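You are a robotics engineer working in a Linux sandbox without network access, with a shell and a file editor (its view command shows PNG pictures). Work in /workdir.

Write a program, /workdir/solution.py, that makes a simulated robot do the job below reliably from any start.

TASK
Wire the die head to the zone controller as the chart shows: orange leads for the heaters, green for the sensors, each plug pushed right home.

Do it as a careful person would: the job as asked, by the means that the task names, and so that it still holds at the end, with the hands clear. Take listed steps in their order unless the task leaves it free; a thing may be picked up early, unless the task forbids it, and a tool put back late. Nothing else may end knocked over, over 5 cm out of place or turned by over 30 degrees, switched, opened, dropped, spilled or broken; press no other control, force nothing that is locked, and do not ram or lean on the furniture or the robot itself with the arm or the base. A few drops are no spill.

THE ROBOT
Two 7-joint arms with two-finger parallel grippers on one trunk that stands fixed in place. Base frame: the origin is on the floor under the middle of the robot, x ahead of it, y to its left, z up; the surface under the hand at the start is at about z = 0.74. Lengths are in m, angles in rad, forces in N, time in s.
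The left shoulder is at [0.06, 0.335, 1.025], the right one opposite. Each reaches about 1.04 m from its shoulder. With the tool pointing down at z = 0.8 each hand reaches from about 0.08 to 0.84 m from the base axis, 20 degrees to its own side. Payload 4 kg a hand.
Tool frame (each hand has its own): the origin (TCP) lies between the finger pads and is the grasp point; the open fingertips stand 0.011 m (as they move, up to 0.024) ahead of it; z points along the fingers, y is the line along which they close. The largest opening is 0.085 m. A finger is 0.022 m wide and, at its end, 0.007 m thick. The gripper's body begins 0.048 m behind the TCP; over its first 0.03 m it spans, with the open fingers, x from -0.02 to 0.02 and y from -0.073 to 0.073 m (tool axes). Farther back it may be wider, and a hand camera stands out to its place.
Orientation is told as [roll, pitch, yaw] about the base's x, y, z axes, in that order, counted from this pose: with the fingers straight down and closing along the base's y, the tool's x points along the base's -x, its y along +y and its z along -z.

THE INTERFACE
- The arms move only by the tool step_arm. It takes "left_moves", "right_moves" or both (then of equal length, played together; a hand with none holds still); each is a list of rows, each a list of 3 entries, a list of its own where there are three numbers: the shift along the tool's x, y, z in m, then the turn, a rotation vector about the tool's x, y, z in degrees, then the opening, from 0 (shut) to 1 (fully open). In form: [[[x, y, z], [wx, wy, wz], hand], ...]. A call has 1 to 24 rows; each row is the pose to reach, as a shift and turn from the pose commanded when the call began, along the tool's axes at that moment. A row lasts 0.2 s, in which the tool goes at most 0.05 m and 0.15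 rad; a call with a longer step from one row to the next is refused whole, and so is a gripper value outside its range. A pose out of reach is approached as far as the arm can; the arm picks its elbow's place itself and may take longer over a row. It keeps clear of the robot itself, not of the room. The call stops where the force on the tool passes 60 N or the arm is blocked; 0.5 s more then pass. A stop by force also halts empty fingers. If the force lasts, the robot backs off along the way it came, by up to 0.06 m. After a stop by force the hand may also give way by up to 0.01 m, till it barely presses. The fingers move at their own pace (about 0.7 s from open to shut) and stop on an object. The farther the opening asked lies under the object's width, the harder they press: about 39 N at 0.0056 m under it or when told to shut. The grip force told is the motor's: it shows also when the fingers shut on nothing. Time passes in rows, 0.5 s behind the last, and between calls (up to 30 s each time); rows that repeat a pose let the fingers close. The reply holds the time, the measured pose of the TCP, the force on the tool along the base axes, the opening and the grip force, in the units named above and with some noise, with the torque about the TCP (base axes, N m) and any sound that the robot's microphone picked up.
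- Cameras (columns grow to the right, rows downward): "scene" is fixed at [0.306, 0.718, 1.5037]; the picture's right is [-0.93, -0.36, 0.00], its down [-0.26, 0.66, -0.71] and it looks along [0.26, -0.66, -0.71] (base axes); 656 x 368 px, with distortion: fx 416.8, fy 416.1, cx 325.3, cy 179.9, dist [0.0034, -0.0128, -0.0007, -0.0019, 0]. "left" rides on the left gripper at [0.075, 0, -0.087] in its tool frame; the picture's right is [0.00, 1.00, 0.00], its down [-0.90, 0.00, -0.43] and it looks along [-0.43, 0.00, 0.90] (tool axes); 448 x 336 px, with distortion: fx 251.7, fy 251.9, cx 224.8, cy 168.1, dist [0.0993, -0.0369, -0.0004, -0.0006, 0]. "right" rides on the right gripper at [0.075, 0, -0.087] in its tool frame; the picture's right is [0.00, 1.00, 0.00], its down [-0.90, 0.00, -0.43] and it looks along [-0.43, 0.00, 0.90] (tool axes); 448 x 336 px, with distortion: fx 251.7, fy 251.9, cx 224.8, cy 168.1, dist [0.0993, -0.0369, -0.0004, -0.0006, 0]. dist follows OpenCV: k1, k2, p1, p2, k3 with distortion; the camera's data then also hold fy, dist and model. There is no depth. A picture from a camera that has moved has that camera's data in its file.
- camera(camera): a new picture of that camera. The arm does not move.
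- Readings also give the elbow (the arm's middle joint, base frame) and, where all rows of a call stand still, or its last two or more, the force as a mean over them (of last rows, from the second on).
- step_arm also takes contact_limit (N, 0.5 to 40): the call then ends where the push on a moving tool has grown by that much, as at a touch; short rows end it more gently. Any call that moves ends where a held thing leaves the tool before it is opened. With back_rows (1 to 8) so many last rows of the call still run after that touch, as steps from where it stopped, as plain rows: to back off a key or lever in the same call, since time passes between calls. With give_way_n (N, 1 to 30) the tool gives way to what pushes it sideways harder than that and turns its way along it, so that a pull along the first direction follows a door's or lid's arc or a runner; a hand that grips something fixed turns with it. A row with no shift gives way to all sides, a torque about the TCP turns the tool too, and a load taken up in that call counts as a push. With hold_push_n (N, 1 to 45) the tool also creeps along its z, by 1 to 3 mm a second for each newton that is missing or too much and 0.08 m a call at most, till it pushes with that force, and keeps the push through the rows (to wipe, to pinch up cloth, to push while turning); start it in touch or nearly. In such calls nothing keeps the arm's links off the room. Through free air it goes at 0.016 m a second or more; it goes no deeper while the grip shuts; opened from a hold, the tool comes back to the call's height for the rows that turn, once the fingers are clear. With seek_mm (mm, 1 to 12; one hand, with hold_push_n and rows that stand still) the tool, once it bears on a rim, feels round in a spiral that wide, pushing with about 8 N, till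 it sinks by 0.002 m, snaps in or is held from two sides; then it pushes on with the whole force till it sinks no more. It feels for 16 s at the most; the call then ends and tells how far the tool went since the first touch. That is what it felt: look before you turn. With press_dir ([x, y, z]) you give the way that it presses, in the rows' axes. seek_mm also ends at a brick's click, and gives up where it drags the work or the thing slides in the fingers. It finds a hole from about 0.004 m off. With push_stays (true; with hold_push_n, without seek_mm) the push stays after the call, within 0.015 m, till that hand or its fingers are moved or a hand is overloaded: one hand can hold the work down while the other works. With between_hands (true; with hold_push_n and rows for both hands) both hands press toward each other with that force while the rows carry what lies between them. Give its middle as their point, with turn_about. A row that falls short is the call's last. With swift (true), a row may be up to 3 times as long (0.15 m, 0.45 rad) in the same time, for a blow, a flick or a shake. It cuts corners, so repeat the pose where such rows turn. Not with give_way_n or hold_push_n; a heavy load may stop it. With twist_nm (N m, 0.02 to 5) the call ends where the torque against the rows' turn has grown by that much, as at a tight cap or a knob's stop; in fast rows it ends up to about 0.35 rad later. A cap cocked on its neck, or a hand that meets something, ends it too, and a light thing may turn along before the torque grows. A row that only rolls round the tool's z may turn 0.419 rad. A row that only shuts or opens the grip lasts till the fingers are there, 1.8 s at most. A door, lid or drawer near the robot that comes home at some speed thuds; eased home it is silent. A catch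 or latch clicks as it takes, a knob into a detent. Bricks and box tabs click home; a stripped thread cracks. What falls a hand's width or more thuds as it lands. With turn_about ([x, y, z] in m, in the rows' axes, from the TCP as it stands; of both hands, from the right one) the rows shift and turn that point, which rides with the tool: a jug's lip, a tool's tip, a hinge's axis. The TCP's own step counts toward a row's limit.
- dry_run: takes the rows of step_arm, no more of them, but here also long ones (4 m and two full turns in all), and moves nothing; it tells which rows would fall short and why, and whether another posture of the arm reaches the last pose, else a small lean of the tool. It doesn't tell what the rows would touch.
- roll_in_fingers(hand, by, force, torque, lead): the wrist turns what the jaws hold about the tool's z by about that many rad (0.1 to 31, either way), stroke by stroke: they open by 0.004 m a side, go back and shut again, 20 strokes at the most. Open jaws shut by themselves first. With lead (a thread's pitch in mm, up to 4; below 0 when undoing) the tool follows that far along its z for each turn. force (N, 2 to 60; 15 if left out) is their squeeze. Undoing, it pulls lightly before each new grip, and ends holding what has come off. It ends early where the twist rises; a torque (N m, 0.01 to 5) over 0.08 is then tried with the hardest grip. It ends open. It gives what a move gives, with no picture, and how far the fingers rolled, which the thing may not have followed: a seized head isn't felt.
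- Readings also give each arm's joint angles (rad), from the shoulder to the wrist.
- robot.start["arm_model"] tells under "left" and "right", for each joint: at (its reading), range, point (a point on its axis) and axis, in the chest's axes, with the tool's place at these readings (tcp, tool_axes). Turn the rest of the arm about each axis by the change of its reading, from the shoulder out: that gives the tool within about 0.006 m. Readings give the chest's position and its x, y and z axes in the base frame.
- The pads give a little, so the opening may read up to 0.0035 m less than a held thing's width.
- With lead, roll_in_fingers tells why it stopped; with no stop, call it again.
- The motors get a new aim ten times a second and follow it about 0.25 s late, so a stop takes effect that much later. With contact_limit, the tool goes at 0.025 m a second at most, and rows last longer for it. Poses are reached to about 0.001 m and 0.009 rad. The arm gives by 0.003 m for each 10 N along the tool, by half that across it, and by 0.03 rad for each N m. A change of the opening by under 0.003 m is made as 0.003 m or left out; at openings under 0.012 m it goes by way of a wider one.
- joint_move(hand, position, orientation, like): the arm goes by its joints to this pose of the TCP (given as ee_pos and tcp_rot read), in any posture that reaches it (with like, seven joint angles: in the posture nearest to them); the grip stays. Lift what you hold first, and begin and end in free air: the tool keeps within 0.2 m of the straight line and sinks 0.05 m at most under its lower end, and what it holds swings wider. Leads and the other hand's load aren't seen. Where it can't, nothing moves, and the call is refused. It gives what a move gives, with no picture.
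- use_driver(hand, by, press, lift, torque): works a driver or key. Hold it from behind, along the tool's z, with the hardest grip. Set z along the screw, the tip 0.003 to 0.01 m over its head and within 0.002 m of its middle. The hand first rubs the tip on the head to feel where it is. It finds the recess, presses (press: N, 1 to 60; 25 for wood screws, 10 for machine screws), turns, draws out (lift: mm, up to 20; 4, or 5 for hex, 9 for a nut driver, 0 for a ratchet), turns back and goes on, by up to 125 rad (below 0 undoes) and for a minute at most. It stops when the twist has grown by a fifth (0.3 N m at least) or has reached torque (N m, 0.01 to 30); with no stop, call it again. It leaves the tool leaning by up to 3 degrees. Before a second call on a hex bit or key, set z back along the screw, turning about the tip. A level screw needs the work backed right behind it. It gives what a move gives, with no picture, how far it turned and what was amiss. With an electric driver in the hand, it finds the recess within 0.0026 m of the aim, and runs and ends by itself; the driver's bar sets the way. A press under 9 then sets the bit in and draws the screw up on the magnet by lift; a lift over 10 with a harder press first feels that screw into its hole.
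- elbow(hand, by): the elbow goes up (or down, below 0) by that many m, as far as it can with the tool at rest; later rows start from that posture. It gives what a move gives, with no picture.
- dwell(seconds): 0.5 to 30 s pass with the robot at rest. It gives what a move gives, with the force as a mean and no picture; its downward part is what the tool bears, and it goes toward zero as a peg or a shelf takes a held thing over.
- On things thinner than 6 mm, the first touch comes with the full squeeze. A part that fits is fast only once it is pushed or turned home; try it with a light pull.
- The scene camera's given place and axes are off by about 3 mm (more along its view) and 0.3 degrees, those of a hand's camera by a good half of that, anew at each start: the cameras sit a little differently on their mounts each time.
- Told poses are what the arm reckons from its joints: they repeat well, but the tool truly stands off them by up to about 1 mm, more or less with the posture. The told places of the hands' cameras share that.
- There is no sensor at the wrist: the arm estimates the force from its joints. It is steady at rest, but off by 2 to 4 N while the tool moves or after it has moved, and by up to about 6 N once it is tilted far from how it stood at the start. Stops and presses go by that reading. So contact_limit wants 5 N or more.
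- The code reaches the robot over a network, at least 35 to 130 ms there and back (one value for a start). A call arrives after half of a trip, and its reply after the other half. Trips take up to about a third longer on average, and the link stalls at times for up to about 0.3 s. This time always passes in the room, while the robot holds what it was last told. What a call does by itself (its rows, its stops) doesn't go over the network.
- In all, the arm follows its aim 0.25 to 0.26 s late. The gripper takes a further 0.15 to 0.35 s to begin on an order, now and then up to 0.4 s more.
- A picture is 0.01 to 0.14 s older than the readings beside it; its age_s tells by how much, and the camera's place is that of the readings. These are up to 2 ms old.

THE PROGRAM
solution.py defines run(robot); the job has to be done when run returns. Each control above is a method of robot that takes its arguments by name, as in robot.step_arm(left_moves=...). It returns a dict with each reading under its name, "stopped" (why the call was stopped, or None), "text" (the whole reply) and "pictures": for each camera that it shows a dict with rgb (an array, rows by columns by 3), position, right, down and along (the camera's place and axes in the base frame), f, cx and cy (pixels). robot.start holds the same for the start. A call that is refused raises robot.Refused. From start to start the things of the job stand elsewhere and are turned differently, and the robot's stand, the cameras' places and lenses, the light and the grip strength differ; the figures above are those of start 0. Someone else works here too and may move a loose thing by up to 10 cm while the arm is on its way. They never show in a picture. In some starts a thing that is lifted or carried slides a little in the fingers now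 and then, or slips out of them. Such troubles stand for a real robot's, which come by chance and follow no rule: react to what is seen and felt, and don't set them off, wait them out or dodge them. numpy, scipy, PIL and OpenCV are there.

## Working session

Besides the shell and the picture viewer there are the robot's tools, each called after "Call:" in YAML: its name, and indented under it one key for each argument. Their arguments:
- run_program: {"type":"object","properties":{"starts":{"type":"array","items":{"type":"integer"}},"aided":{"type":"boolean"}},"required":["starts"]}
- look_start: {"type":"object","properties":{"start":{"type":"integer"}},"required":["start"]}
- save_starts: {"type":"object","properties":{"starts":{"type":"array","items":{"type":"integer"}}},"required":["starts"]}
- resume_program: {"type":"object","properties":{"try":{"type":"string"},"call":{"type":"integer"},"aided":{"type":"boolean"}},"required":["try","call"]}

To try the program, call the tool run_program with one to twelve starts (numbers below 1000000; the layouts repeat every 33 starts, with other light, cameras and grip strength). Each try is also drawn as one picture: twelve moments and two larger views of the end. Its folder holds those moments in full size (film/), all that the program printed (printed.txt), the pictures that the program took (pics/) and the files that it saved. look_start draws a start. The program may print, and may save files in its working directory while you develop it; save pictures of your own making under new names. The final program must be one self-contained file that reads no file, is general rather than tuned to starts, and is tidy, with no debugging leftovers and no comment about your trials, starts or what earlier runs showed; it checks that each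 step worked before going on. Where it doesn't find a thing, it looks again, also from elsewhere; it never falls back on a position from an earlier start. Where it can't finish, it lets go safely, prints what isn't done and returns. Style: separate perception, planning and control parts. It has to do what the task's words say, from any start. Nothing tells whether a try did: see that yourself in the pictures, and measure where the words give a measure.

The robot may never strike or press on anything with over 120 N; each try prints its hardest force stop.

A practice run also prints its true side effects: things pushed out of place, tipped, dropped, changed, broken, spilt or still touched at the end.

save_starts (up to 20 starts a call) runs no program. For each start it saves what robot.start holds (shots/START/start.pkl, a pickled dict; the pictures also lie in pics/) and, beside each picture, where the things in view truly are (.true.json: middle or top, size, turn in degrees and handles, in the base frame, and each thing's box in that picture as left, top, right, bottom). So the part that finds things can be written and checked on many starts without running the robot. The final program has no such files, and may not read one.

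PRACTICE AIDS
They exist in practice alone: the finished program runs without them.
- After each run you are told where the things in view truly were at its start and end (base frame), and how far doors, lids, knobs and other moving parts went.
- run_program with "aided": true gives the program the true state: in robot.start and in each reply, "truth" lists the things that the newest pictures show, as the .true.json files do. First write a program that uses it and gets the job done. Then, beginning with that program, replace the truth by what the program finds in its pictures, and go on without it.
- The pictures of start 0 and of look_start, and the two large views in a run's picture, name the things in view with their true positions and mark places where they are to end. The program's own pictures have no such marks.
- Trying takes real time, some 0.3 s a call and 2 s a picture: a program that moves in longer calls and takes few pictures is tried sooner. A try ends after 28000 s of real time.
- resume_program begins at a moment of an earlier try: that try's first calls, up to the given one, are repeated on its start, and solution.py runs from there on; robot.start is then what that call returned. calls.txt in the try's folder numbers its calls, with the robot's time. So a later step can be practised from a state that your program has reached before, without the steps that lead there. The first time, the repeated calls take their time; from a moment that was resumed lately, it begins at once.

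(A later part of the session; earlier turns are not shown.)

```bash
cd /workdir; cat dev/src/70_arms.py dev/src/75_handle.py
```

```text
# ----------------------------------------------------------------------------------------------------------------------
# Control: the arms
# ----------------------------------------------------------------------------------------------------------------------

class Arms:
    """Moves the hands along tool poses, keeps the latest readings, counts the snaps heard and takes pictures."""

    MOST_ROWS = 24
    TURN_PER_ROW = 0.13
    PLAIN_POSTURE = [-0.5, 0.4, -0.9, 1.6, 0.4, 1.3, 2.6]
    # With the wrist bent this way, the last joint has room to turn the tool far to either side.
    WORK_POSTURE = [-0.5, 0.4, -0.9, 1.6, 0.4 - np.pi, -1.3, 2.6 - np.pi]

    def __init__(self, robot):
        self.robot, self.reading = robot, robot.start
        self.asked_opening = dict.fromkeys(HANDS, FULL_OPENING)
        self.mount_errors = dict.fromkeys(HANDS, np.zeros(6))
        self.side_errors = {hand: [] for hand in HANDS}
        self.snaps = 0

    def tool(self, hand):
        axes = Rotation.from_euler("xyz", self.reading[hand + "_tcp_rot"]).as_matrix() @ TOOL_DOWN
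        return Pose(np.array(self.reading[hand + "_ee_pos"]), axes)

    def opening(self, hand):
        return self.reading[hand + "_width"]

    def force(self, hand):
        return np.array(self.reading[hand + "_force"])

    def look(self, hand):
        picture = self.robot.camera(camera=hand)["pictures"][hand]
        return View(picture, hand, self.tool(hand), self.opening(hand), self.mount_errors[hand])

    def rows(self, hand, path):
        start = self.tool(hand)
        return [[start.to_local(pose.position).tolist(),
                 Rotation.from_matrix(start.axes.T @ pose.axes).as_rotvec(degrees=True).tolist(),
                 self.asked_opening[hand] / FULL_OPENING] for pose in path]

    def step(self, paths, **options):
        """Plays one pose a row, for each hand that has a path. Tells whether nothing stopped the arms."""
        moves = {hand + "_moves": self.rows(hand, path) for hand, path in paths.items()}
        self.reading = self.robot.step_arm(**moves, **options)
        self.snaps += any(sound in str(self.reading.get("heard")) for sound in ("snap", "click"))
        if "out of reach" in self.reading["text"]: debug("  ~", [l[:5] + l[54:] for l in self.reading["text"].split("\n") if "out of reach" in l])  #DBG
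        return not self.reading["stopped"]

    def move(self, stops, pace=0.045, **options):
        """Takes each hand through its stops on straight lines, at `pace` a row. Tells whether they got there."""
        paths = {}
        for hand, poses in stops.items():
            paths[hand] = []
            for start, end in zip([self.tool(hand), *poses], poses):
                count = int(max(start.distance(end) / pace, start.angle(end) / self.TURN_PER_ROW)) + 1
                paths[hand] += [start.toward(end, row / count) for row in range(1, count + 1)]
        length = max(map(len, paths.values())) + 1
        paths = {hand: path + [path[-1]] * (length - len(path)) for hand, path in paths.items()}
        for first in range(0, length, self.MOST_ROWS):
            part = {hand: path[first:first + self.MOST_ROWS] for hand, path in paths.items()}
            if not self.step(part, **options) or not all(self.settles_at(hand, part[hand][-1]) for hand in part):
                return False
        return True

    def feel(self, hand, stops, limit=9.0, pace=0.005):
        """Moves slowly and stops at a touch. Tells whether the hand got through all its stops."""
        return all(self.move({hand: [stop]}, pace, contact_limit=limit)
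                   for stop in stops if self.tool(hand).distance(stop) > 0.001)

    def seek(self, hand, direction, spiral):
        """Presses lightly along a direction and feels round for a hole."""
        tool = self.tool(hand)
        self.step({hand: [tool] * 8}, hold_push_n=12.0, seek_mm=spiral, press_dir=(direction @ tool.axes).tolist())

    def push(self, hand, direction, axes, idle, farthest, forces):
        """Pushes along a direction with these forces in turn, wiggling in between, until something snaps; eases off.

        The arm yields under the load, so each step turns the tool back to `axes` and gives way to side forces.
        `idle` is the force that is read in free air.
        """
        start = aim = self.tool(hand)
        snaps, fingertips = self.snaps, np.array([0.0, 0.0, 0.02])
        for wanted in forces:
            for _ in range(10):
                tool, load = self.tool(hand), self.force(hand) - idle
                missing, is_far = wanted + load @ direction, (tool.position - start.position) @ direction > farthest
                debug("   push", ((tool.position - start.position) * 1000).round(1), load.round(0), round(tool.angle(Pose(tool.position, axes)), 3), self.opening(hand), self.snaps - snaps) if VERBOSE else None  #DBG
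                if missing < 2.0 or is_far:
                    break
                shift = min(0.0035, missing / 2500) * direction + (load - (load @ direction) * direction) / 4000
                goal = Pose(tool.to_base(fingertips) + shift - axes @ fingertips, axes)
                aim = aim.times(tool.inverse()).times(goal)
                if not self.step({hand: [goal]}):
                    return
            if self.snaps > snaps or is_far or wanted == forces[-1]:
                break
            debug("WIGGLE", wanted, ((tool.position - start.position) * 1000).round(1), load.round(0))  #DBG
            if not self.wiggle(hand, direction):
                return
        tool = self.tool(hand)
        debug("pushed", ((tool.position - start.position) * 1000).round(1), (self.force(hand) - idle).round(0), self.snaps - snaps)  #DBG
        self.move({hand: [tool.times(aim.inverse()).times(tool)]}, 0.005)
        debug("   eased", ((self.tool(hand).position - start.position) * 1000).round(1), (self.force(hand) - idle).round(0)) if VERBOSE else None  #DBG

    def wiggle(self, hand, direction):
        """Spirals a little round a level direction and comes back to the middle, which frees pins that jam."""
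        tool, across = self.tool(hand), np.cross(UP, direction)
        radii = np.r_[np.linspace(0.0005, 0.004, 21), 0.002, 0.0]
        return self.step({hand: [tool.shifted(radius * (np.cos(0.8 * row) * UP + np.sin(0.8 * row) * across))
                                 for row, radius in enumerate(radii)]})

    def is_at(self, hand, pose):
        return self.tool(hand).distance(pose) < 0.004 and self.tool(hand).angle(pose) < 0.02

    def settles_at(self, hand, pose):
        return self.is_at(hand, pose) or self.step({hand: [self.tool(hand)]}) and self.is_at(hand, pose)

    def can_reach(self, hand, stops):
        reply = self.robot.dry_run(**{hand + "_moves": self.rows(hand, stops)})
        if "fall short" in reply["text"]: debug("dry", reply["text"].replace("posture", "pose")[:150])  #DBG
        return "fall short" not in reply["text"]

    def set_opening(self, hand, opening):
        """Opens or shuts the fingers with the tool at rest, and waits until they stand still."""
        self.asked_opening[hand] = opening
        for _ in range(4):
            before = self.opening(hand)
            self.step({hand: [self.tool(hand)]})
            if abs(self.opening(hand) - before) < 0.0006 or abs(self.opening(hand) - opening) < 0.0015:
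                break

    def in_work_posture(self, hand):
        angles = self.reading[hand + "_joint angles"]
        return abs(angles[0]) < 1.7 and angles[4] < 0 and angles[5] < 0

    def take_work_posture(self, hand):
        """Changes the arm's posture in free air, in two goes where it finds no way in one."""
        for postures in ([self.WORK_POSTURE], [self.PLAIN_POSTURE, self.WORK_POSTURE]):
            for place in ([0.42, 0.3, 1.1], [0.38, 0.42, 1.06], [0.46, 0.2, 1.12], [0.5, 0.4, 1.15]):
                for posture in postures:
                    if self.in_work_posture(hand):
                        return
                    try:
                        self.reading = self.robot.joint_move(hand=hand, orientation=[0.0, 0.0, 0.0], like=posture,
                                                             position=[place[0], SIDE[hand] * place[1], place[2]])
                        debug("posture", hand, place, posture[5], self.reading[hand + "_joint angles"])  #DBG
                    except self.robot.Refused as refusal:
                        debug("refused", hand, place, posture[5], refusal, self.reading[hand + "_joint angles"])  #DBG
                        break


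# ----------------------------------------------------------------------------------------------------------------------
# Control: handling a plug
# ----------------------------------------------------------------------------------------------------------------------

class Handling:
    """One hand's work on one plug. `held` is the plug's pose in the tool's frame."""

    MOST_TUG = 8.0
    SPIRALS = (5, 10)
    FIRM_PUSH, HELD_PUSHES, HARD_PUSHES = (21.0,), (21.0, 23.0), (21.0, 27.0, 34.0)
    # How far short of home a plug may seem to be with its pins in the holes: after a push, and at the first touch.
    PINS_IN, PINS_PERHAPS_IN = 0.0085, 0.011
    CATCH_DEPTH = 0.005

    def __init__(self, arms, bench, hand, plug):
        self.arms, self.bench, self.hand, self.plug = arms, bench, hand, plug
        self.held = None

    @property
    def tool(self):
        return self.arms.tool(self.hand)

    def go(self, *stops, pace=0.045, **options):
        return self.arms.move({self.hand: list(stops)}, pace, **options)

    def tool_for(self, pose):
        return pose.times(self.held.inverse())

    def carry_out(self, move):
        """Makes the move. Tells whether it worked; either way the hand ends empty and clear of the table."""
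        if not self.aim(move) or not self.take(move):
            return False
        if self.carry(move):
            if not move.socket:
                self.plug.pose = carried(self.plug.pose, move.grip.tool, move.end)
                self.plug.times_shifted += 1
                self.put_down(move.end)
                return True
            if self.insert(move.socket):
                return True
        self.put_back(move.grip)
        return False

    def aim(self, move):
        """Looks at the plug from close by and sets the grip right. Tells whether it is worth trying."""
        plug, over = self.plug, move.grip.tool.backed(0.09)
        self.arms.asked_opening[self.hand] = move.grip.width + SPARE_OPENING
        if not self.go(over.shifted(0.06 * UP), over):
            return False
        if move.grip.is_on_cord:
            return True
        view = self.arms.look(self.hand)
        note("aim", [plug.kind, plug.pose])  #DBG
        self.bench.hide_fixtures(view)
        seen = sight_closely(view, plug.kind, plug.pose, self.bench.table_z)
        debug("aim", round(seen.misfit, 2), round(seen.pose.distance(plug.pose) * 1000, 1), round(np.degrees(seen.pose.angle(plug.pose))), versus(plug.kind, seen.pose))  #DBG
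        if seen.misfit > 0.45:
            return bool(plug.failed_grips)
        is_as_planned = seen.pose.distance(plug.pose) < 0.01 and seen.pose.angle(plug.pose) < 0.3
        move.grip.tool = carried(move.grip.tool, plug.pose, seen.pose)
        plug.pose = plug.close_pose = seen.pose
        return is_as_planned

    def take(self, move):
        """Slides in round the plug or its cord and shuts. Backs out again unless it is well held."""
        arms, hand, grip = self.arms, self.hand, move.grip
        above, near, entry, across, bottom = grip.way_in()
        if self.go(above, near) and arms.feel(hand, [entry, across]):
            arms.feel(hand, [bottom])
        debug("down", ((self.tool.position - bottom.position) * 1000).round(1))  #DBG
        if self.tool.distance(bottom) < 0.0045:
            arms.set_opening(hand, 0.0)
            debug("shut", arms.opening(hand))  #DBG
            if self.is_holding(grip.width) and (not move.socket or self.note_hold()):
                return True
            arms.set_opening(hand, grip.width + SPARE_OPENING)
        self.withdraw()
        return False

    def is_holding(self, width):
        return -0.0041 < self.arms.opening(self.hand) - width < 0.002

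    def note_hold(self):
        """Works out how the plug sits now that the fingers have centred it. Tells whether it is well held."""
        tool, pose = self.tool, self.plug.pose
        self.held = Pose(tool.to_local(pose.position) * (1, 0, 1), tool.axes.T @ turned(tool.yaw + np.pi, pose.pitch))
        if not self.check_hold():
            return False
        if lowest_point(self.plug.kind, pose) < self.bench.table_z + 0.001:
            # The camera can't tell how far off the plug is, but the table under it can.
            sight = self.held.position - CAMERA_ON_TOOL
            rise = self.bench.table_z - lowest_point(self.plug.kind, tool.times(self.held))
            debug("CORRECT", round(rise * 1000, 1)) if abs(rise) > 0.0005 else None  #DBG
            self.held = self.held.shifted(sight * rise / (tool.axes @ sight)[2])
        return True

    def check_hold(self):
        """Notes how far the plug has slid or tipped in the fingers. Tells whether it is still well held."""
        if not self.is_holding(2 * self.plug.kind.half_width):
            return False
        view = self.arms.look(self.hand)
        note("held", [self.plug.kind, self.held])  #DBG
        self.held = fit_held_plug(view, self.plug.kind, self.held) or self.held
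        return -0.014 < self.held.position[0] < 0.005

    def carry(self, move):
        """Follows the move's route. Where other cords may be caught, it goes slowly and stops at a tug."""
        first, *stops = route(self.bench, move)
        if move.grip.risk < 0.05 and not move.grip.is_on_cord and not self.plug.failed_grips:
            return self.go(first, *stops[:2], pace=0.015) and self.go(*stops[2:], pace=0.035)
        self.go(first)
        idle = self.arms.force(self.hand)
        for stop in stops:
            for _ in range(3):
                if self.tool.distance(stop) < 0.002 or self.go(stop, pace=0.025, contact_limit=self.MOST_TUG):
                    break
                debug("TUG", (self.arms.force(self.hand) - idle).round(1))  #DBG
                if np.linalg.norm(self.arms.force(self.hand) - idle) > 0.75 * self.MOST_TUG:
                    return False
            else:
                return False
        return True

    def aimed(self, socket):
        """The socket, set sideways by as much as the plugs that have gone home so far showed the camera to be off."""
        errors = self.arms.side_errors[self.hand] or sum(self.arms.side_errors.values(), []) or [0.0]
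        return replace(socket, pose=socket.pose.shifted(np.median(errors) * socket.pose.axes[:, 1]))

    def offset(self, socket):
        """How far the held plug is short of home, to the left of it and above it."""
        return socket.plug_pose().to_local(self.tool.times(self.held).position) * (-1, 1, 1)

    def insert(self, socket):
        """Pushes the plug home. Lets go, and tells so, only once the socket holds it."""
        arms, aimed = self.arms, self.aimed(socket)
        for spiral in self.SPIRALS:
            if not self.check_hold() or not self.present(aimed):
                break
            snaps = arms.snaps
            if self.enter(aimed, spiral):
                socket.plug, self.plug.socket, self.plug.pose = self.plug, socket, socket.plug_pose()
                short, beside, _ = self.offset(socket)
                debug("in", (self.offset(socket) * 1000).round(1), arms.snaps - snaps)  #DBG
                self.let_go()
                if arms.snaps > snaps:
                    arms.side_errors[self.hand].append(beside)
                else:
                    self.push_from_behind(socket, max(short, self.CATCH_DEPTH), max(self.tool.lean, LEANS[0]))
                self.withdraw()
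                return True
            clear = self.tool.shifted(-0.025 * socket.pose.axes[:, 0])
            self.go(clear, clear.shifted(0.07 * UP), pace=0.01)
        self.go(lifted(self.bench, self.tool), pace=0.025)
        return False

    def enter(self, socket, spiral):
        """Touches the socket, feels round for its holes if need be, and pushes. Tells whether the pins are in."""
        arms, hand, inward = self.arms, self.hand, socket.pose.axes[:, 0]
        idle, snaps = arms.force(hand), arms.snaps

        def press(forces):
            arms.push(hand, inward, self.tool_for(socket.pose).axes, idle, self.offset(socket)[0] + 0.004, forces)

        def is_in():
            short, *beside = self.offset(socket)
            return arms.snaps > snaps or short < self.PINS_IN and np.linalg.norm(beside) < 0.0045

        arms.feel(hand, [self.tool_for(socket.plug_pose())], limit=7.0, pace=0.002)
        debug("touch", (self.offset(socket) * 1000).round(1), (arms.force(hand) - idle).round(0))  #DBG
        if self.offset(socket)[0] < self.PINS_PERHAPS_IN:
            press(self.FIRM_PUSH)
        if not is_in():
            arms.seek(hand, inward, spiral)
            debug("SEEK", spiral, (self.offset(socket) * 1000).round(1), arms.snaps - snaps)  #DBG
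            press(self.FIRM_PUSH)
        if arms.snaps == snaps and is_in():
            press(self.HELD_PUSHES)
        return (arms.snaps > snaps or self.check_hold()) and is_in()

    def present(self, socket):
        """Brings the pins to just in front of the holes, unless the hand would meet the panel with this hold."""
        gap = gripper_gap(self.tool_for(socket.plug_pose(0.006)), self.arms.opening(self.hand), self.bench.box_points)
        start = self.tool_for(socket.plug_pose(0.018))
        return (gap > 0.001 and self.go(self.tool_for(socket.plug_pose(0.022)).shifted(0.02 * UP), pace=0.025)
                and self.arms.feel(self.hand, [start], limit=12.0)
                and (self.tool.distance(start) < 0.0007 or self.go(start, pace=0.01)))

    def push_from_behind(self, socket, way_out, lean):
        """From just above, sets the fingertips behind a plug that stands out of its socket and pushes it home."""
        arms, hand, inward = self.arms, self.hand, socket.pose.axes[:, 0]
        behind = thumb_pose(self.aimed(socket), way_out + 0.004, lean)
        self.go(self.tool.backed(0.025), behind.backed(0.02), pace=0.02)
        arms.set_opening(hand, THUMB_OPENING)
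        idle = arms.force(hand)
        arms.feel(hand, [behind])
        debug("THUMB", socket.name, round(way_out * 1000, 1), ((self.tool.position - behind.position) * 1000).round(1), arms.opening(hand))  #DBG
        if self.tool.distance(behind) < 0.004:
            is_easy = way_out < 0.6 * self.CATCH_DEPTH and not socket.extra_pushes
            arms.push(hand, inward, behind.axes, idle, way_out + 0.008, self.FIRM_PUSH if is_easy else self.HARD_PUSHES)
            self.go(self.tool.shifted(-0.003 * inward))
        socket.extra_pushes += 1

    def push_again(self, socket, way_out, lean):
        """Comes down on a plug that is in its socket, but not right home, and pushes it in."""
        self.arms.asked_opening[self.hand] = THUMB_OPENING + 0.004
        behind = thumb_pose(socket, way_out + 0.004, lean)
        self.go(behind.backed(0.06).shifted(0.06 * UP), behind.backed(0.03))
        self.push_from_behind(socket, way_out, lean)
        self.withdraw()

    def put_back(self, grip):
        """Lays down what the fingers still hold. A hand that is still low goes back, to slacken what it has caught."""
        if self.arms.opening(self.hand) < 0.001:
            if not grip.is_on_cord:
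                self.plug.pose = Pose(np.r_[self.tool.position[:2], self.plug.pose.position[2]], self.plug.pose.axes)
            self.withdraw()
        elif self.tool.position[2] < grip.tool.position[2] + 0.025:
            halfway = self.tool.toward(grip.tool, 0.5)
            self.put_down(halfway.shifted((grip.tool.position[2] - halfway.position[2]) * UP))
        else:
            spot = grip.tool.shifted(grip.entry * (1, 1, 0))
            is_far = np.linalg.norm((self.tool.position - spot.position)[:2]) > 0.07
            self.go(*[lifted(self.bench, spot)] * int(is_far), spot.backed(0.02), pace=0.03)
            self.put_down(spot)

    def put_down(self, tool):
        self.arms.feel(self.hand, [tool.shifted(0.0005 * UP)])
        self.let_go()
        self.withdraw()

    def let_go(self):
        self.arms.set_opening(self.hand, self.arms.opening(self.hand) + 0.012)

    def withdraw(self):
        clear = self.tool.backed(0.06)
        self.go(clear, clear.shifted(0.06 * UP - 0.025 * self.bench.middle.axes[:, 0]), pace=0.025)
```

```bash
cd /workdir; cat dev/src/80_job.py dev/src/40_cords.py dev/src/10_view.py
```

```text
# ----------------------------------------------------------------------------------------------------------------------
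# The job
# ----------------------------------------------------------------------------------------------------------------------

class Job:
    MOST_MOVES, MOST_IDLE_LOOKS, MOST_EXTRA_PUSHES = 60, 3, 4
    MOST_MOVES = 32  #DBG
    # Tool poses as (x, y, z, yaw, lean), angles in degrees: in the base frame for the first look, else in a panel's.
    FIRST_LOOKS = [(0.48, 0.18, 0.95, 0, 28), (0.4, 0.22, 1.05, 0, 20), (0.4, 0.35, 1.0, -15, 25),
                   (0.55, 0.2, 1.05, 0, 25)]
    PANEL_LOOKS = [(-0.12, 0.0, 0.11, 0, 42), (-0.09, 0.05, 0.07, -28, 20), (-0.09, -0.05, 0.07, 28, 20),
                   (-0.05, 0.0, 0.1, 0, 8)]
    LABEL_LOOKS = [(-0.14, 0.0, 0.12, 0, 45), (-0.11, 0.0, 0.09, 0, 45)]
    CHART_LOOKS = [(-0.04, 0.0, 0.35, 0, 52), (-0.01, 0.03, 0.33, 0, 55), (-0.08, -0.04, 0.32, 0, 58)]
    # Places of the left camera as (x, y, z, lean) from the middle of the panels. The last of the usual ones is also
    # where a hand waits.
    USUAL_STATIONS = [(-0.27, 0.14, 0.33, 2), (-0.15, 0.27, 0.29, -12), (-0.27, 0.42, 0.33, 12)]
    EXTRA_STATIONS = [(-0.16, 0.48, 0.25, 12), (-0.17, 0.14, 0.22, 5), (-0.27, 0.3, 0.26, -20), USUAL_STATIONS[-1]]

    def __init__(self, robot):
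        self.arms = Arms(robot)
        self.bench = None

    def run(self):
        self.get_bearings()
        idle_looks = 0
        for _ in range(self.MOST_MOVES):
            self.survey(thorough=idle_looks > 0)
            if idle_looks < self.MOST_IDLE_LOOKS and not all(socket.plug for socket in self.bench.sockets):
                idle_looks = 0 if self.make_a_move() else idle_looks + 1
            elif self.inspect():
                return
        raise Trouble("too many tries have failed")

    def look_from(self, stops):
        self.arms.asked_opening = dict.fromkeys(HANDS, FULL_OPENING)
        self.arms.move(stops)
        return [self.arms.look(hand) for hand in stops]

    def look_at(self, panels, x, y, z, yaw, lean):
        pose = Pose(np.array([x, y, z]), tool_axes(np.radians(yaw), np.radians(lean)))
        return self.look_from({hand: [panel.pose.times(pose)] for hand, panel in zip(HANDS, panels)})

    def get_bearings(self):
        panels, label_views = self.locate_panels()
        self.bench = Bench(panels, self.consult_chart(panels, label_views))
        note("calib", [self.arms.mount_errors, [p.pose for p in panels]])  #DBG
        self.arms.move({hand: [Pose(np.array([0.38, SIDE[hand] * 0.42, 1.06]), TOOL_DOWN)] for hand in HANDS})

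    def locate_panels(self):
        """The two panels, and a view of the labels on each. Also sets the hand cameras' mounting right."""
        for x, y, z, yaw, lean in self.FIRST_LOOKS:
            views = self.look_from({hand: [Pose(np.array([x, side * y, z]),
                                                tool_axes(side * np.radians(yaw), np.radians(lean)))]
                                    for hand, side in SIDE.items()})
            panels = find_panels(views)
            if panels:
                close_views = [view for place in self.PANEL_LOOKS for view in self.look_at(panels, *place)]
                mount_errors = calibrate(views + close_views, panels)
                if mount_errors:
                    self.arms.mount_errors = mount_errors
                    return panels, close_views[:2]
        raise Trouble("the sockets of the controller and the die head were not found")

    def consult_chart(self, panels, label_views):
        for chart_place, label_place in zip(self.CHART_LOOKS, [None, *self.LABEL_LOOKS]):
            if label_place:
                label_views = self.look_at(panels, *label_place)
            self.arms.move({"right": [Pose(np.array([0.38, -0.42, 1.06]), TOOL_DOWN)]})
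            chart = read_chart(*self.look_at(panels[:1], *chart_place), label_views, panels)
            if chart:
                return chart
        raise Trouble("the chart could not be read")

    def survey(self, thorough):
        """Brings the bench up to date, looking from more places where a plug is missed."""
        bench, views = self.bench, []
        for hand in HANDS:
            self.arms.take_work_posture(hand)
        for stations in (self.USUAL_STATIONS, self.EXTRA_STATIONS):
            new = [view for stops in survey_stations(bench, stations) for view in self.look_from(stops)]
            if not views:
                bench.check_sockets(new)
            for view in new:
                bench.hide_fixtures(view)
            views += new
            if bench.track_plugs(views) and not thorough:
                break
        bench.track_cords(views)
        bench.pair_plugs()
        note("survey", [len(views), [[p.kind, p.pose, bench.sockets.index(p.socket) if p.socket else None, p.cord, p.is_seen, bench.plugs.index(p.partner) if p.partner else None] for p in bench.plugs], [bench.cords[k].astype(np.float32) for k in KINDS]])  #DBG
        if len(views) > 6: debug("EXTRA survey", len(bench.plugs), [bench.plugs.index(p) for p in bench.loose_plugs() if not p.is_seen])  #DBG

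    def make_a_move(self):
        """Tries the best of the planned moves that the arm can reach. Tells whether there was one."""
        for move in plan_moves(self.bench)[:30]:
            grip = move.grip
            stops = [grip.tool.backed(0.09).shifted(0.06 * UP), grip.way_in()[2], grip.tool,
                     *route(self.bench, move), move.end]
            debug("== plug", self.bench.plugs.index(move.plug), move.plug.kind.name, self.bench.middle.to_local(move.plug.pose.position)[:2].round(3), round(np.degrees(move.plug.pose.yaw)), "->", self.bench.sockets.index(move.socket) if move.socket else self.bench.middle.to_local(move.end.position)[:2].round(3), move.hand, "lean", round(np.degrees(move.grip.tool.lean)), "entry", (turned(-move.grip.tool.yaw - np.pi) @ move.grip.entry * 1000).round()[:2] + 0, "CORD" * move.grip.is_on_cord + "PIN" * int(0.005 < move.grip.width < 0.016 and not is_on_edge(move.plug.pose)), "risk %.2f cost %.2f" % (move.grip.risk, move.cost))  #DBG
            if self.arms.can_reach(move.hand, stops):
                note("move", [self.bench.plugs.index(move.plug), move.hand, move.grip.tool, move.grip.entry, move.end])  #DBG
                if not Handling(self.arms, self.bench, move.hand, move.plug).carry_out(move):
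                    debug("FAILED")  #DBG
                    move.plug.failed_grips.append(grip)
                self.arms.move({move.hand: survey_stations(self.bench, self.USUAL_STATIONS)[0][move.hand]})
                return True
        return False

    def inspect(self):
        """Looks down on all plugs and pushes in those that may not be right home. Tells whether none was left."""
        bench = self.bench
        above = camera_at([-0.09, 0.0, 0.2], np.radians(15))
        views = self.look_from({hand: [panel.pose.times(above)] for hand, panel in zip(HANDS, bench.panels)})
        note("inspect", None)  #DBG
        self.wait()
        none_left = True
        for view, sockets in zip(views, (bench.sockets[:SOCKET_COUNT], bench.sockets[SOCKET_COUNT:])):
            for socket, way_out in zip(sockets, seated_ways_out(view, sockets)):
                was_pushed = socket.extra_pushes > 0
                socket.is_checked = was_pushed if way_out is None else way_out < (0.0018 if was_pushed else 0.0012)
                if socket.extra_pushes == 0 and bench.sockets.index(socket) in TEST_PUSH: socket.is_checked = False  #DBG
                if socket.plug and not socket.is_checked and socket.extra_pushes < self.MOST_EXTRA_PUSHES:
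                    none_left = False
                    hand, lean = easiest_push(socket)
                    Handling(self.arms, bench, hand, socket.plug).push_again(socket, max(way_out or 0.0, 0.0), lean)
                    self.wait()
        return none_left

    def wait(self):
        self.arms.move(survey_stations(self.bench, self.USUAL_STATIONS)[-1])

    def let_go_safely(self):
        """Lays down whatever a hand still holds, and clears the hands away."""
        for hand in HANDS if self.bench else ():
            handling = Handling(self.arms, self.bench, hand, None)
            if self.arms.asked_opening[hand] == 0.0:
                over = lifted(self.bench, handling.tool)
                handling.go(over, pace=0.025, contact_limit=Handling.MOST_TUG)
                handling.put_down(over.shifted(-0.085 * UP))
            elif handling.tool.position[2] < self.bench.table_z + 0.15:
                handling.withdraw()

    def undone(self):
        """What is left of the job, in words."""
        if not self.bench:
            return ["no lead is plugged in"]
        return [f"the plug in {socket.name} is not known to be right home" if socket.plug else f"{socket.name} is empty"
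                for socket in self.bench.sockets if not (socket.plug and socket.is_checked)]


def run(robot):
    robot = Spy(robot)  #DBG
    job = Job(robot)
    try:
        job.run()
    except (Trouble, robot.Refused) as trouble:
        print("Stopped:", trouble)
        job.let_go_safely()
    except Exception:  #DBG
        debug(traceback.format_exc()); print(traceback.format_exc()[-300:])  #DBG
    dump()  #DBG
    print("fails", sum(len(p.failed_grips) for p in job.bench.plugs), "shifts", sum(p.times_shifted for p in job.bench.plugs), "extra pushes", sum(s.extra_pushes for s in job.bench.sockets))  #DBG
    undone = job.undone()
    if len(undone) > 2: undone = [u for u in undone if "empty" in u]  #DBG
    print("Not done: " + "; ".join(undone) if undone else "All plugs are home.")
# ----------------------------------------------------------------------------------------------------------------------
# Perception: cords
# ----------------------------------------------------------------------------------------------------------------------

def find_cords(views, origin, plugs):
    """For each kind, the points that have its colour in all views, but for the plugs. `origin` lies on the table."""
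    ticks = np.arange(-0.36, 0.1, 0.003), np.arange(-0.6, 0.6, 0.003), np.arange(0.002, 0.085, 0.003)
    cells = np.indices([len(tick) for tick in ticks]).reshape(3, -1).T
    points = origin.to_base(np.stack([tick[index] for tick, index in zip(ticks, cells.T)], axis=1))
    for view in views:
        empty = view.sample((view.clear > 0.5) * (1.0 - np.maximum(*view.tinged.values())), points) > 0.85
        cells, points = cells[~empty], points[~empty]
    pixels = [view.project(points) for view in views]
    cords = {}
    for kind in KINDS:
        bodies = [plug.pose.to_base(1.25 * plug_body(kind)) for plug in plugs if plug.kind is kind]
        seen = np.array([sample_at(view.clear_of(bodies), at) > 0.99 for view, at in zip(views, pixels)])
        colour = seen * np.array([sample_at(cv2.GaussianBlur(colour_share(view.warmth, kind), (0, 0), 1.0), at)
                                  for view, at in zip(views, pixels)])
        enough = (colour > 0.2).sum(axis=0) >= np.clip(seen.sum(axis=0), 2, 3)
        strength = np.zeros([len(tick) for tick in ticks], np.float32)
        strength[tuple(cells.T)] = enough * colour.sum(axis=0) / np.maximum(seen.sum(axis=0), 1)
        strongest = ndimage.maximum_filter(strength, (3, 3, 7))
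        cords[kind] = points[enough & (strength[tuple(cells.T)] > 0.85 * strongest[tuple(cells.T)])]
    return cords


def offset_to_cord(points, place, direction, reach):
    """How far to the side of a place the nearby points of a cord lie; None where there are none."""
    distances = np.linalg.norm((points - place) * (1.0, 1.0, 0.6), axis=1)
    near = distances < reach
    if not near.any():
        return None
    offset = np.average(points[near] - place, axis=0, weights=np.exp(-(distances[near] / 0.005) ** 2))
    return offset - (offset @ direction) * direction


def trace_cord(cords, kind, pose, step=0.008):
    """The line of points that a cord follows from the boot of the plug at this pose, also under other cords."""
    line, direction = [pose.to_base([-kind.tail_length, 0.0, 0.0])], -pose.axes[:, 0]
    gaps = hidden = 0
    while gaps < 4 and hidden < 12 and len(line) * step < CORD_LENGTH:
        ahead = line[-1] + step * direction
        offset = offset_to_cord(cords[kind], ahead, direction, 0.006 + 0.002 * gaps)
        hidden = hidden + 1 if offset is None else 0
        if offset is None:
            offset = offset_to_cord(cords[kind.other], ahead + CORD_WIDTH * UP, direction, 0.005)
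        gaps = gaps + 1 if offset is None else 0
        if offset is not None:
            ahead, direction = ahead + offset, direction + (0.2 if hidden else 0.5) * offset / step
            direction /= np.linalg.norm(direction)
        line.append(ahead)
    return np.array(line[:len(line) - gaps])


def pairing_doubt(first, second):
    """Near 0 where two plugs lie side by side and their cords run into each other; up to 3 where nothing fits."""
    along, across, _ = np.abs(first.pose.to_local(second.pose.position))
    apart = along / 0.05 + across / 0.3 + first.pose.angle(second.pose) / 0.5
    loose_ends = [np.linalg.norm(other.cord - plug.cord[-1], axis=1).min()
                  for plug, other in ((first, second), (second, first))]
    return min(apart, 1.5) + min(sum(loose_ends) / 0.15, 1.5)


# ----------------------------------------------------------------------------------------------------------------------
# Perception: pictures
# ----------------------------------------------------------------------------------------------------------------------

class View:
    """A hand camera's picture. `warmth` is about 1 on orange, -1 on green and 0 on grey."""

    def __init__(self, picture, hand, tool, opening, mount_error):
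        self.hand, self.tool = hand, tool
        self.rgb = np.asarray(picture["rgb"], np.float32)
        u, _, v = np.linalg.svd(np.array([picture["right"], picture["down"], picture["along"]], float).T)
        self.told = Pose(np.array(picture["position"], float), u @ v)
        self.focal = np.array([picture["f"], picture.get("fy", picture["f"])])
        self.centre = np.array([picture["cx"], picture["cy"]])
        self.distortion = np.array(picture.get("dist", np.zeros(5)), float)
        self.correct(mount_error)
        self.grey = self.rgb.mean(axis=2)
        smooth = cv2.GaussianBlur(self.rgb, (0, 0), 0.6) + 6.0
        ratio = np.log(smooth[..., 0] / smooth[..., 1])
        self.warmth = (ratio - np.median(ratio[self.grey > np.median(self.grey)])) / 0.6
        self.tinged = {kind: cv2.dilate(colour_share(self.warmth, kind), np.ones((3, 3))) for kind in KINDS}
        self.clear = np.ones(self.grey.shape, np.float32)
        for block, side in itertools.product(gripper_blocks(opening)[:3], (-1, 1)):
            self.cover(tool.to_base([(x, side * y, z) for z, *span in block for x in span[:2] for y in span[2:]]))

    def clear_of(self, bodies):
        """The mask of what is in plain view, less what lies behind these convex bodies."""
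        clear = self.clear.copy()
        for corners in bodies:
            outline = cv2.convexHull(np.round(self.project(corners) * 8).astype(np.int32))
            cv2.fillConvexPoly(clear, outline, 0.0, shift=3)
        return clear

    def cover(self, corners):
        self.clear = self.clear_of([corners])

    def correct(self, mount_error):
        self.pose = self.told.times(Pose(mount_error[:3], Rotation.from_rotvec(mount_error[3:]).as_matrix()))

    def project(self, points):
        local = self.pose.to_local(points)
        depth = np.maximum(local[..., 2], 1e-4)
        x, y = np.clip(local[..., 0] / depth, -1.4, 1.4), np.clip(local[..., 1] / depth, -1.2, 1.2)
        k1, k2, p1, p2, k3 = self.distortion
        r2 = x * x + y * y
        gain = 1 + r2 * (k1 + r2 * (k2 + r2 * k3))
        bent = np.stack([x * gain + 2 * p1 * x * y + p2 * (r2 + 2 * x * x),
                         y * gain + p1 * (r2 + 2 * y * y) + 2 * p2 * x * y], axis=-1)
        return bent * self.focal + self.centre

    def rays(self, pixels):
        normal = (np.reshape(pixels, (-1, 1, 2)) - self.centre) / self.focal
        plain = cv2.undistortPoints(normal, np.eye(3), self.distortion).reshape(-1, 2)
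        return np.c_[plain, np.ones(len(plain))] @ self.pose.axes.T

    def sees(self, points):
        return self.sample(self.clear, points) > 0.99

    def sample(self, channel, points):
        return sample_at(channel, self.project(points))


def sample_at(channel, pixels):
    return ndimage.map_coordinates(channel, pixels.reshape(-1, 2).T[::-1], order=1).reshape(pixels.shape[:-1])


def plane_grid(origin, across, down, columns, rows):
    """Points origin + column * across + row * down, as an image of places."""
    return origin + np.asarray(columns)[None, :, None] * across + np.asarray(rows)[:, None, None] * down


def colour_share(warmth, kind):
    """How surely a pixel has the colour of this kind of lead, from 0 to 1."""
    return np.clip((kind.warmth_sign * warmth - 0.15) / 0.4, 0.0, 1.0)


def peak_offset(before, at, after):
    bend = before - 2 * at + after
    return 0.5 * (before - after) / bend if bend < 0 else 0.0
```

```bash
cd /workdir; cat dev/src/30_plugs.py; cat /tmp/d.sh /tmp/e.sh /tmp/insp.py /tmp/tr.py
```

```text
# ----------------------------------------------------------------------------------------------------------------------
# Perception: plugs
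# ----------------------------------------------------------------------------------------------------------------------

@dataclass(eq=False)
class Sighting:
    """A plug as seen in a view. `misfit` is near 0 where the picture shows just its outline."""
    kind: Kind
    pose: Pose
    misfit: float
    view: View

    def is_at(self, kind, place):
        return kind is self.kind and np.linalg.norm(place - self.pose.position) < 0.016


class PlugPatch:
    """The part of a view round one plug, for comparing with the plug's outline at trial poses."""

    def __init__(self, view, kind, place):
        self.view, self.kind = view, kind
        self.pixel_size = view.pose.to_local(place)[2] / view.focal[0]
        self.stride, pixels = self.pick_pixels(np.round(view.project(place)).astype(int), int(0.034 / self.pixel_size))
        pixels = pixels[np.all((pixels >= 0) & (pixels < view.grey.shape[::-1]), axis=1)]
        self.pixels = pixels[view.clear[pixels[:, 1], pixels[:, 0]] > 0.5]
        at = self.pixels[:, 1], self.pixels[:, 0]
        self.colour = colour_share(view.warmth[at], kind)
        self.uncovered = np.maximum(1.0 - 0.8 * view.tinged[kind.other][at], self.colour)
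        self.brightness = np.percentile(np.r_[view.grey[at], 0], 70) + 1.0

    def pick_pixels(self, middle, reach):
        stride = max(1, reach // 22)
        ticks = np.arange(-reach, reach + 1, stride)
        return stride, middle + np.stack(np.meshgrid(ticks, ticks), -1).reshape(-1, 2)

    def depth_in(self, corners):
        """How many pixels each pixel lies inside the outline of this convex body, and the outline's area."""
        outline = cv2.convexHull(self.view.project(corners).astype(np.float32))[:, 0]
        edges = np.roll(outline, -1, axis=0) - outline
        inward = edges[:, ::-1] * (-1, 1) / (np.linalg.norm(edges, axis=1, keepdims=True) + 1e-9)
        return (self.pixels @ inward.T - np.sum(outline * inward, axis=1)).min(axis=1), cv2.contourArea(outline)

    def weights(self, depth):
        """How much each pixel counts: not far outside the outline, and little where another colour lies over it."""
        return self.uncovered * np.clip(2.0 + depth * self.pixel_size / 0.003, 0.0, 1.0)

    def misses(self, pose):
        """Each pixel's difference from a plug's body at this pose."""
        depth, area = self.depth_in(pose.to_base(plug_body(self.kind)))
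        on_body = np.clip(0.7 + depth / (1.0 + self.stride), 0.0, 1.0)
        return self.weights(depth) * (self.colour - on_body) * self.stride / np.sqrt(area + 1.0)

    def share_in_view(self, pose):
        depth, area = self.depth_in(pose.to_base(plug_body(self.kind)))
        return np.clip(0.7 + depth / (1.0 + self.stride), 0.0, 1.0).sum() * self.stride ** 2 / (area + 1.0)

    def outline_misfit(self, pose):
        return float(np.sum(self.misses(pose) ** 2))

    def tail_misfit(self, pose):
        """From 0 to 1, how little the view shows of a black boot behind the plug and of a cord that leaves it."""
        view, kind = self.view, self.kind
        boot = pose.to_base(np.outer(kind.half_length + np.array([0.003, 0.005, 0.007]), [-1, 0, 0])) + 0.002 * UP
        cord = pose.to_base([-kind.tail_length, 0, 0]) - np.array(
            [np.outer(np.linspace(0.004, 0.022, 7), turned(bend) @ pose.axes[:, 0])
             for bend in np.linspace(-0.4, 0.4, 9)])
        pale = np.clip(2.5 * view.sample(view.grey, boot) / self.brightness - 1.0, 0.0, 1.0)
        bare = 1.0 - colour_share(view.sample(view.warmth, cord), kind)
        return (self.unless_hidden(boot, pale).mean() + self.unless_hidden(cord, bare).mean(axis=1).min()) / 2

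    def unless_hidden(self, points, doubts):
        """The doubts, made middling where something covers the points."""
        is_covered = colour_share(self.view.sample(self.view.warmth, points), self.kind.other) > 0.9
        return np.where(self.view.sees(points) & ~is_covered, doubts, 0.5)

    def pins_behind(self, pose):
        """From 0 to 1, how clearly two brass pins show to either side of where a sensor plug's boot should be."""
        if self.kind is not SENSOR:
            return 0.0
        lines = [[(-SENSOR.half_length - x, y, 0.0) for x in (0.004, 0.006, 0.008, 0.01)] for y in (*SENSOR.pins, 0.0)]
        *pins, between = np.clip(self.view.sample(self.view.warmth, pose.to_base(lines)), 0.0, 0.4).mean(axis=1)
        return np.clip((min(pins) - between - 0.02) / 0.1, 0.0, 1.0)

    def end_misfit(self, pose):
        return 0.4 * self.tail_misfit(pose) + 0.25 * self.pins_behind(pose)

    def misfit(self, pose):
        return self.outline_misfit(pose) + max(0.0, 0.9 - self.share_in_view(pose)) + self.end_misfit(pose)

    def sighting(self, pose):
        return Sighting(self.kind, pose, self.misfit(pose), self.view)


class HeldPatch(PlugPatch):
    """A strip along a plug between the fingers. The place of the black boot in its outline shows how it is pitched."""

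    def pick_pixels(self, middle, reach):
        half_width = int(0.0065 / self.pixel_size)
        ticks = np.arange(-half_width, half_width + 1), np.arange(-reach, reach + 1)
        return 1, middle + np.stack(np.meshgrid(*ticks), -1).reshape(-1, 2)

    def misses(self, pose):
        depths = [self.depth_in(pose.to_base(part))[0] for part in (plug_body(self.kind), *plug_tail(self.kind))]
        body, boot, cord = [np.clip(edge + depth / 2.5, 0.0, 1.0) for depth, edge in zip(depths, (0.8, 0.1, 0.8))]
        backdrop = self.colour * (self.pixels[:, 1] < self.pixels[:, 1].mean())
        coloured = np.maximum(np.maximum(body, backdrop) * (1.0 - boot), cord)
        return self.weights(np.max(depths, axis=0)) * (self.colour - coloured) * self.pixel_size / 0.018


def nudged(pose, change):
    """The pose after a shift along its x, y and z, a turn about the vertical, a pitch and a roll."""
    return Pose(pose.position + turned(pose.yaw) @ change[:3],
                turned(change[3] + pose.yaw, change[4]) @ turned(-pose.yaw) @ pose.axes @ turned(roll=change[5]))


def fit_plug(patches, guess, stiffness=0.01, x=0.0, y=0.0, z=0.0, yaw=0.0, pitch=0.0, roll=0.0):
    """The pose that fits the patches best. It differs from the guess in the given ways, by about the given amounts."""
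    spreads = np.diag([x, y, z, yaw, pitch, roll])
    spreads = spreads[spreads.any(axis=1)]

    def misses(changes):
        pose = nudged(guess, changes @ spreads)
        return np.concatenate([patch.misses(pose) for patch in patches] + [stiffness * changes])

    def slopes(changes):
        return np.transpose([(misses(changes + step) - misses(changes - step)) / 0.1
                             for step in 0.05 * np.eye(len(spreads))])

    fit = least_squares(misses, np.zeros(len(spreads)), slopes, xtol=1e-2, ftol=1e-2, max_nfev=12)
    return nudged(guess, fit.x @ spreads)


def lying_pose(kind, place, yaw, table_z, on_edge=False):
    height = kind.half_width if on_edge else kind.half_height
    return Pose(np.r_[place[:2], table_z + height], turned(yaw, roll=np.pi / 2 * on_edge))


def is_on_edge(pose):
    return abs(pose.axes[2, 1]) > abs(pose.axes[2, 2])


def fit_on_level(patches, guess):
    return fit_plug(patches, guess, x=0.004, y=0.004, yaw=0.25)


def fit_lying_plug(view, kind, place, table_z):
    """The best fitting plug that lies on the table near this place, whichever way it points."""
    patch = PlugPatch(view, kind, place)
    guesses = [lying_pose(kind, place, yaw, table_z, on_edge)
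               for on_edge in ([False] if kind.is_round else [False, True]) for yaw in np.radians(range(0, 360, 15))]
    guesses.sort(key=lambda guess: patch.outline_misfit(guess) + patch.end_misfit(guess) + 0.15 * is_on_edge(guess))
    return min((patch.sighting(fit_on_level([patch], guess)) for guess in guesses[:4]),
               key=lambda sighting: sighting.misfit + 0.15 * is_on_edge(sighting.pose))


def sight_closely(view, kind, expected, table_z):
    """A plug in a close view: near its expected pose, unless it clearly lies another way round."""
    patch = PlugPatch(view, kind, expected.position)
    near = patch.sighting(fit_on_level([patch], expected))
    anyhow = fit_lying_plug(view, kind, expected.position, table_z)
    return anyhow if anyhow.misfit < min(near.misfit - 0.15, 0.35) and anyhow.pose.angle(near.pose) > 0.5 else near


def colour_blobs(view, kind, height):
    """Places at this height where the view shows a patch of a lead's colour that is thicker than a cord."""
    mask = (colour_share(view.warmth, kind) * view.clear > 0.5).astype(np.uint8)
    thickness = cv2.GaussianBlur(cv2.distanceTransform(mask, cv2.DIST_L2, 5), (0, 0), 1.5)
    rows, columns = np.nonzero((thickness > 1.5) & (thickness == ndimage.maximum_filter(thickness, 5)))
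    if not len(rows):
        return []
    rays = view.rays(np.c_[columns, rows].astype(float))
    depths = (height - view.pose.position[2]) / np.minimum(rays[:, 2], -1e-3)
    radii = thickness[rows, columns] * depths / view.focal[0]
    places = []
    for index in np.argsort(-radii):
        place = view.pose.position + depths[index] * rays[index]
        if (0.0045 < radii[index] < 0.02 and depths[index] < 0.8
                and all(np.linalg.norm(place - other) > 0.014 for other in places)):
            places.append(place)
    return places


def cross_check(sighting, views, table_z):
    """The sighting as all views tell it: they show if the plug stands on edge or is raised off the table by cords."""
    kind, flat = sighting.kind, sighting.pose
    views = [view for view in views
             if view.sees(flat.position) and np.linalg.norm(view.pose.position - flat.position) < 0.5]
    if len(views) < 2:
        return sighting

    def patches(pose):
        return [PlugPatch(view, kind, pose.position) for view in views]

    def misfit(pose):
        return np.mean([patch.outline_misfit(pose) + 0.3 * max(0.0, 0.9 - patch.share_in_view(pose))
                        for patch in patches(pose)])

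    flat = fit_on_level(patches(flat), flat)
    if misfit(flat) > 0.12 and not kind.is_round:
        tipped = lying_pose(kind, flat.position, flat.yaw, table_z, not is_on_edge(flat))
        flat = min(flat, fit_on_level(patches(tipped), tipped), key=lambda pose: misfit(pose) + 0.03 * is_on_edge(pose))
    if misfit(flat) > 0.15:
        ray = sighting.view.pose.position - sighting.pose.position
        raised = min((sighting.pose.shifted(rise * ray / ray[2]) for rise in np.arange(0.0, 0.06, 0.004)), key=misfit)
        raised = fit_plug(patches(raised), raised, 0.03, 0.004, 0.004, 0.004, 0.25, 0.25, 0.3 * (not kind.is_round))
        sighting.extra = (misfit(flat), misfit(raised), raised, len(views))  #DBG
        is_off_table = raised.position[2] > flat.position[2] + 0.009
        if is_off_table and misfit(raised) < 0.8 * misfit(flat) - 0.01:
            flat = raised
    best = min((patch.sighting(flat) for patch in patches(flat)), key=lambda seen: seen.misfit)
    best.misfit = (best.misfit + misfit(flat)) / 2
    best.extra = getattr(sighting, "extra", None); best.first = sighting  #DBG
    return best


def distinct(rated):
    """The best rated of each group of (rating, sighting) that show the same plug."""
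    found = []
    for _, sighting in sorted(rated, key=lambda entry: entry[0]):
        if not any(other.is_at(sighting.kind, sighting.pose.position) for other in found):
            found.append(sighting)
    return found


def find_loose_plugs(views, table_z, expected, is_wanted):
    """The plugs that lie on the table, or on cords, in these views.

    The expected plugs get the benefit of the doubt where a cord hides them in part.
    """
    rated = []
    for plug, view in itertools.product(expected, views):
        if view.sees(plug.pose.position):
            guess = lying_pose(plug.kind, plug.pose.position, plug.pose.yaw, table_z, is_on_edge(plug.pose))
            patch = PlugPatch(view, plug.kind, guess.position)
            sighting = patch.sighting(fit_on_level([patch], guess))
            rated.append((sighting.misfit - 0.08, sighting))
    blobs = [(view, kind, place) for view in views for kind in KINDS
             for place in colour_blobs(view, kind, table_z + kind.half_height) if is_wanted(kind, place)]
    for view, kind, place in sorted(blobs, key=lambda blob: np.linalg.norm(blob[2] - blob[0].pose.position)):
        if not any(seen.misfit < 0.12 and seen.is_at(kind, place) for _, seen in rated):
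            sighting = fit_lying_plug(view, kind, place, table_z)
            rated.append((sighting.misfit + 0.15 * is_on_edge(sighting.pose), sighting))
    likely = distinct((rating + 0.16 * seen.view.pose.distance(seen.pose), seen) for rating, seen in rated
                      if rating < 0.5)
    checked = [cross_check(sighting, views, table_z) for sighting in likely]
    return distinct((sighting.misfit, sighting) for sighting in checked if sighting.misfit < 0.45)


def fit_held_plug(view, kind, held):
    """A plug's pose in the tool's frame, near the expected one; None where the view does not show it well."""
    expected = view.tool.times(held)
    patch = HeldPatch(view, kind, expected.position)
    poses = [fit_plug([patch], nudged(expected, (0, 0, 0, 0, pitch, 0)), 0.02, x=0.005, y=0.001, pitch=0.2)
             for pitch in (0.0, -0.35, 0.35)]
    pose = min(poses, key=lambda pose: patch.outline_misfit(pose) + 0.06 * pose.angle(expected)
               + 3 * pose.distance(expected))
    debug("held", (expected.to_local(pose.position) * 1000).round(1), "pitch", np.degrees(pose.pitch - expected.pitch).round(1), round(patch.outline_misfit(pose), 2), versus(kind, pose))  #DBG
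    if patch.outline_misfit(pose) > 0.12:
        return None
    if pose.angle(expected) < 0.11:
        pose = fit_plug([patch], expected, 0.02, x=0.005, y=0.001)
    return Pose(view.tool.to_local(pose.position) * (1, 0, 1), view.tool.axes.T @ pose.axes)


#!/bin/bash
# condensed log
grep -v "  push \|  eased\|posture\|pair\|chart\|calib\|changed by as much\|refused" /workdir/runs/$1/dbg.txt | sed -e 's/; the commanded pose is now the measured one//' -e 's/stopped in row [0-9]* ([a-z]* hand): //' -e 's/it sank and bears again, or is held from two sides/sank/' -e 's/np.float[0-9]*//g' -e 's/truth-est//' -e 's/ \+/ /g' -e 's/^\[[0-9]* \(#[0-9]*\)\]/\1/' -e 's/\(\.[0-9][0-9]\)[0-9][0-9]\([] ]\)/\1\2/g' | grep -v "down\|sank\|snap$" | cut -c1-170
#!/bin/bash
# only the unusual
/tmp/d.sh $1 | grep -v " held\|shut 0.0[12][0-9]*$\| aim 0.[01]\|pushed.* 1$\|touch \[ [0-9]\.\| in \[.* 1$" | sed -e 's/heater/H/;s/sensor/S/;s/== plug //;s/ lean / /;s/entry \[0. 0.\] //;s/risk 0.00 //'
import sys; sys.path.insert(0,'/workdir/dev')
from lib import *
import glob
DBG['file']='off'
for run in sorted(glob.glob('/workdir/runs/0*_start*')):
    name=run.split('/')[-1]
    if name[:3]<sys.argv[1]: continue
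    try: R=Run(name)
    except Exception as e: continue
    for n,_ in R.tagged('inspect')[:2]:
        cams=[c for c in R.cams if c<=n][-2:]; b=bench_at(R,n); out=[]; tr=[]
        views=[R.view(c) for c in cams]
        for i,s in enumerate(b.sockets):
            w=seated_way_out(views[i//6],s); out.append(np.nan if w is None else w*1000)
            T=[s.plug_pose().to_local(t['centre']) for t in R.truth(cams[i//6]) if t['name'].endswith('plug')]
            T=[t for t in T if np.linalg.norm(t)<0.012]; tr.append(-T[0][0]*1000 if T else np.nan)
        print('%-12s'%name,n,'seen',' '.join('%4.1f'%x for x in out),' true',' '.join('%4.1f'%x for x in tr))
import sys; sys.path.insert(0,'/workdir/dev')
from lib import *
R=Run(sys.argv[1]); k=int(sys.argv[2]); S=R.panels[k//6].socket(k%6); last=None
for n in R.cams:
    T=[t for t in R.truth(n) if t['name'].endswith('plug') and np.linalg.norm(S.to_local(t['centre'])-(-0.015,0,0))<0.015]
    if T:
        t=T[0]; s=(tuple(t['centre']),t['yaw'],t.get('tilt'))
        if s!=last: print(n,np.round(S.to_local(t['centre'])*1000,1),{k:v for k,v in t.items() if k not in('centre','name','box','boxes')} if last is None else (t['yaw'],t.get('tilt')))
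        last=s
```

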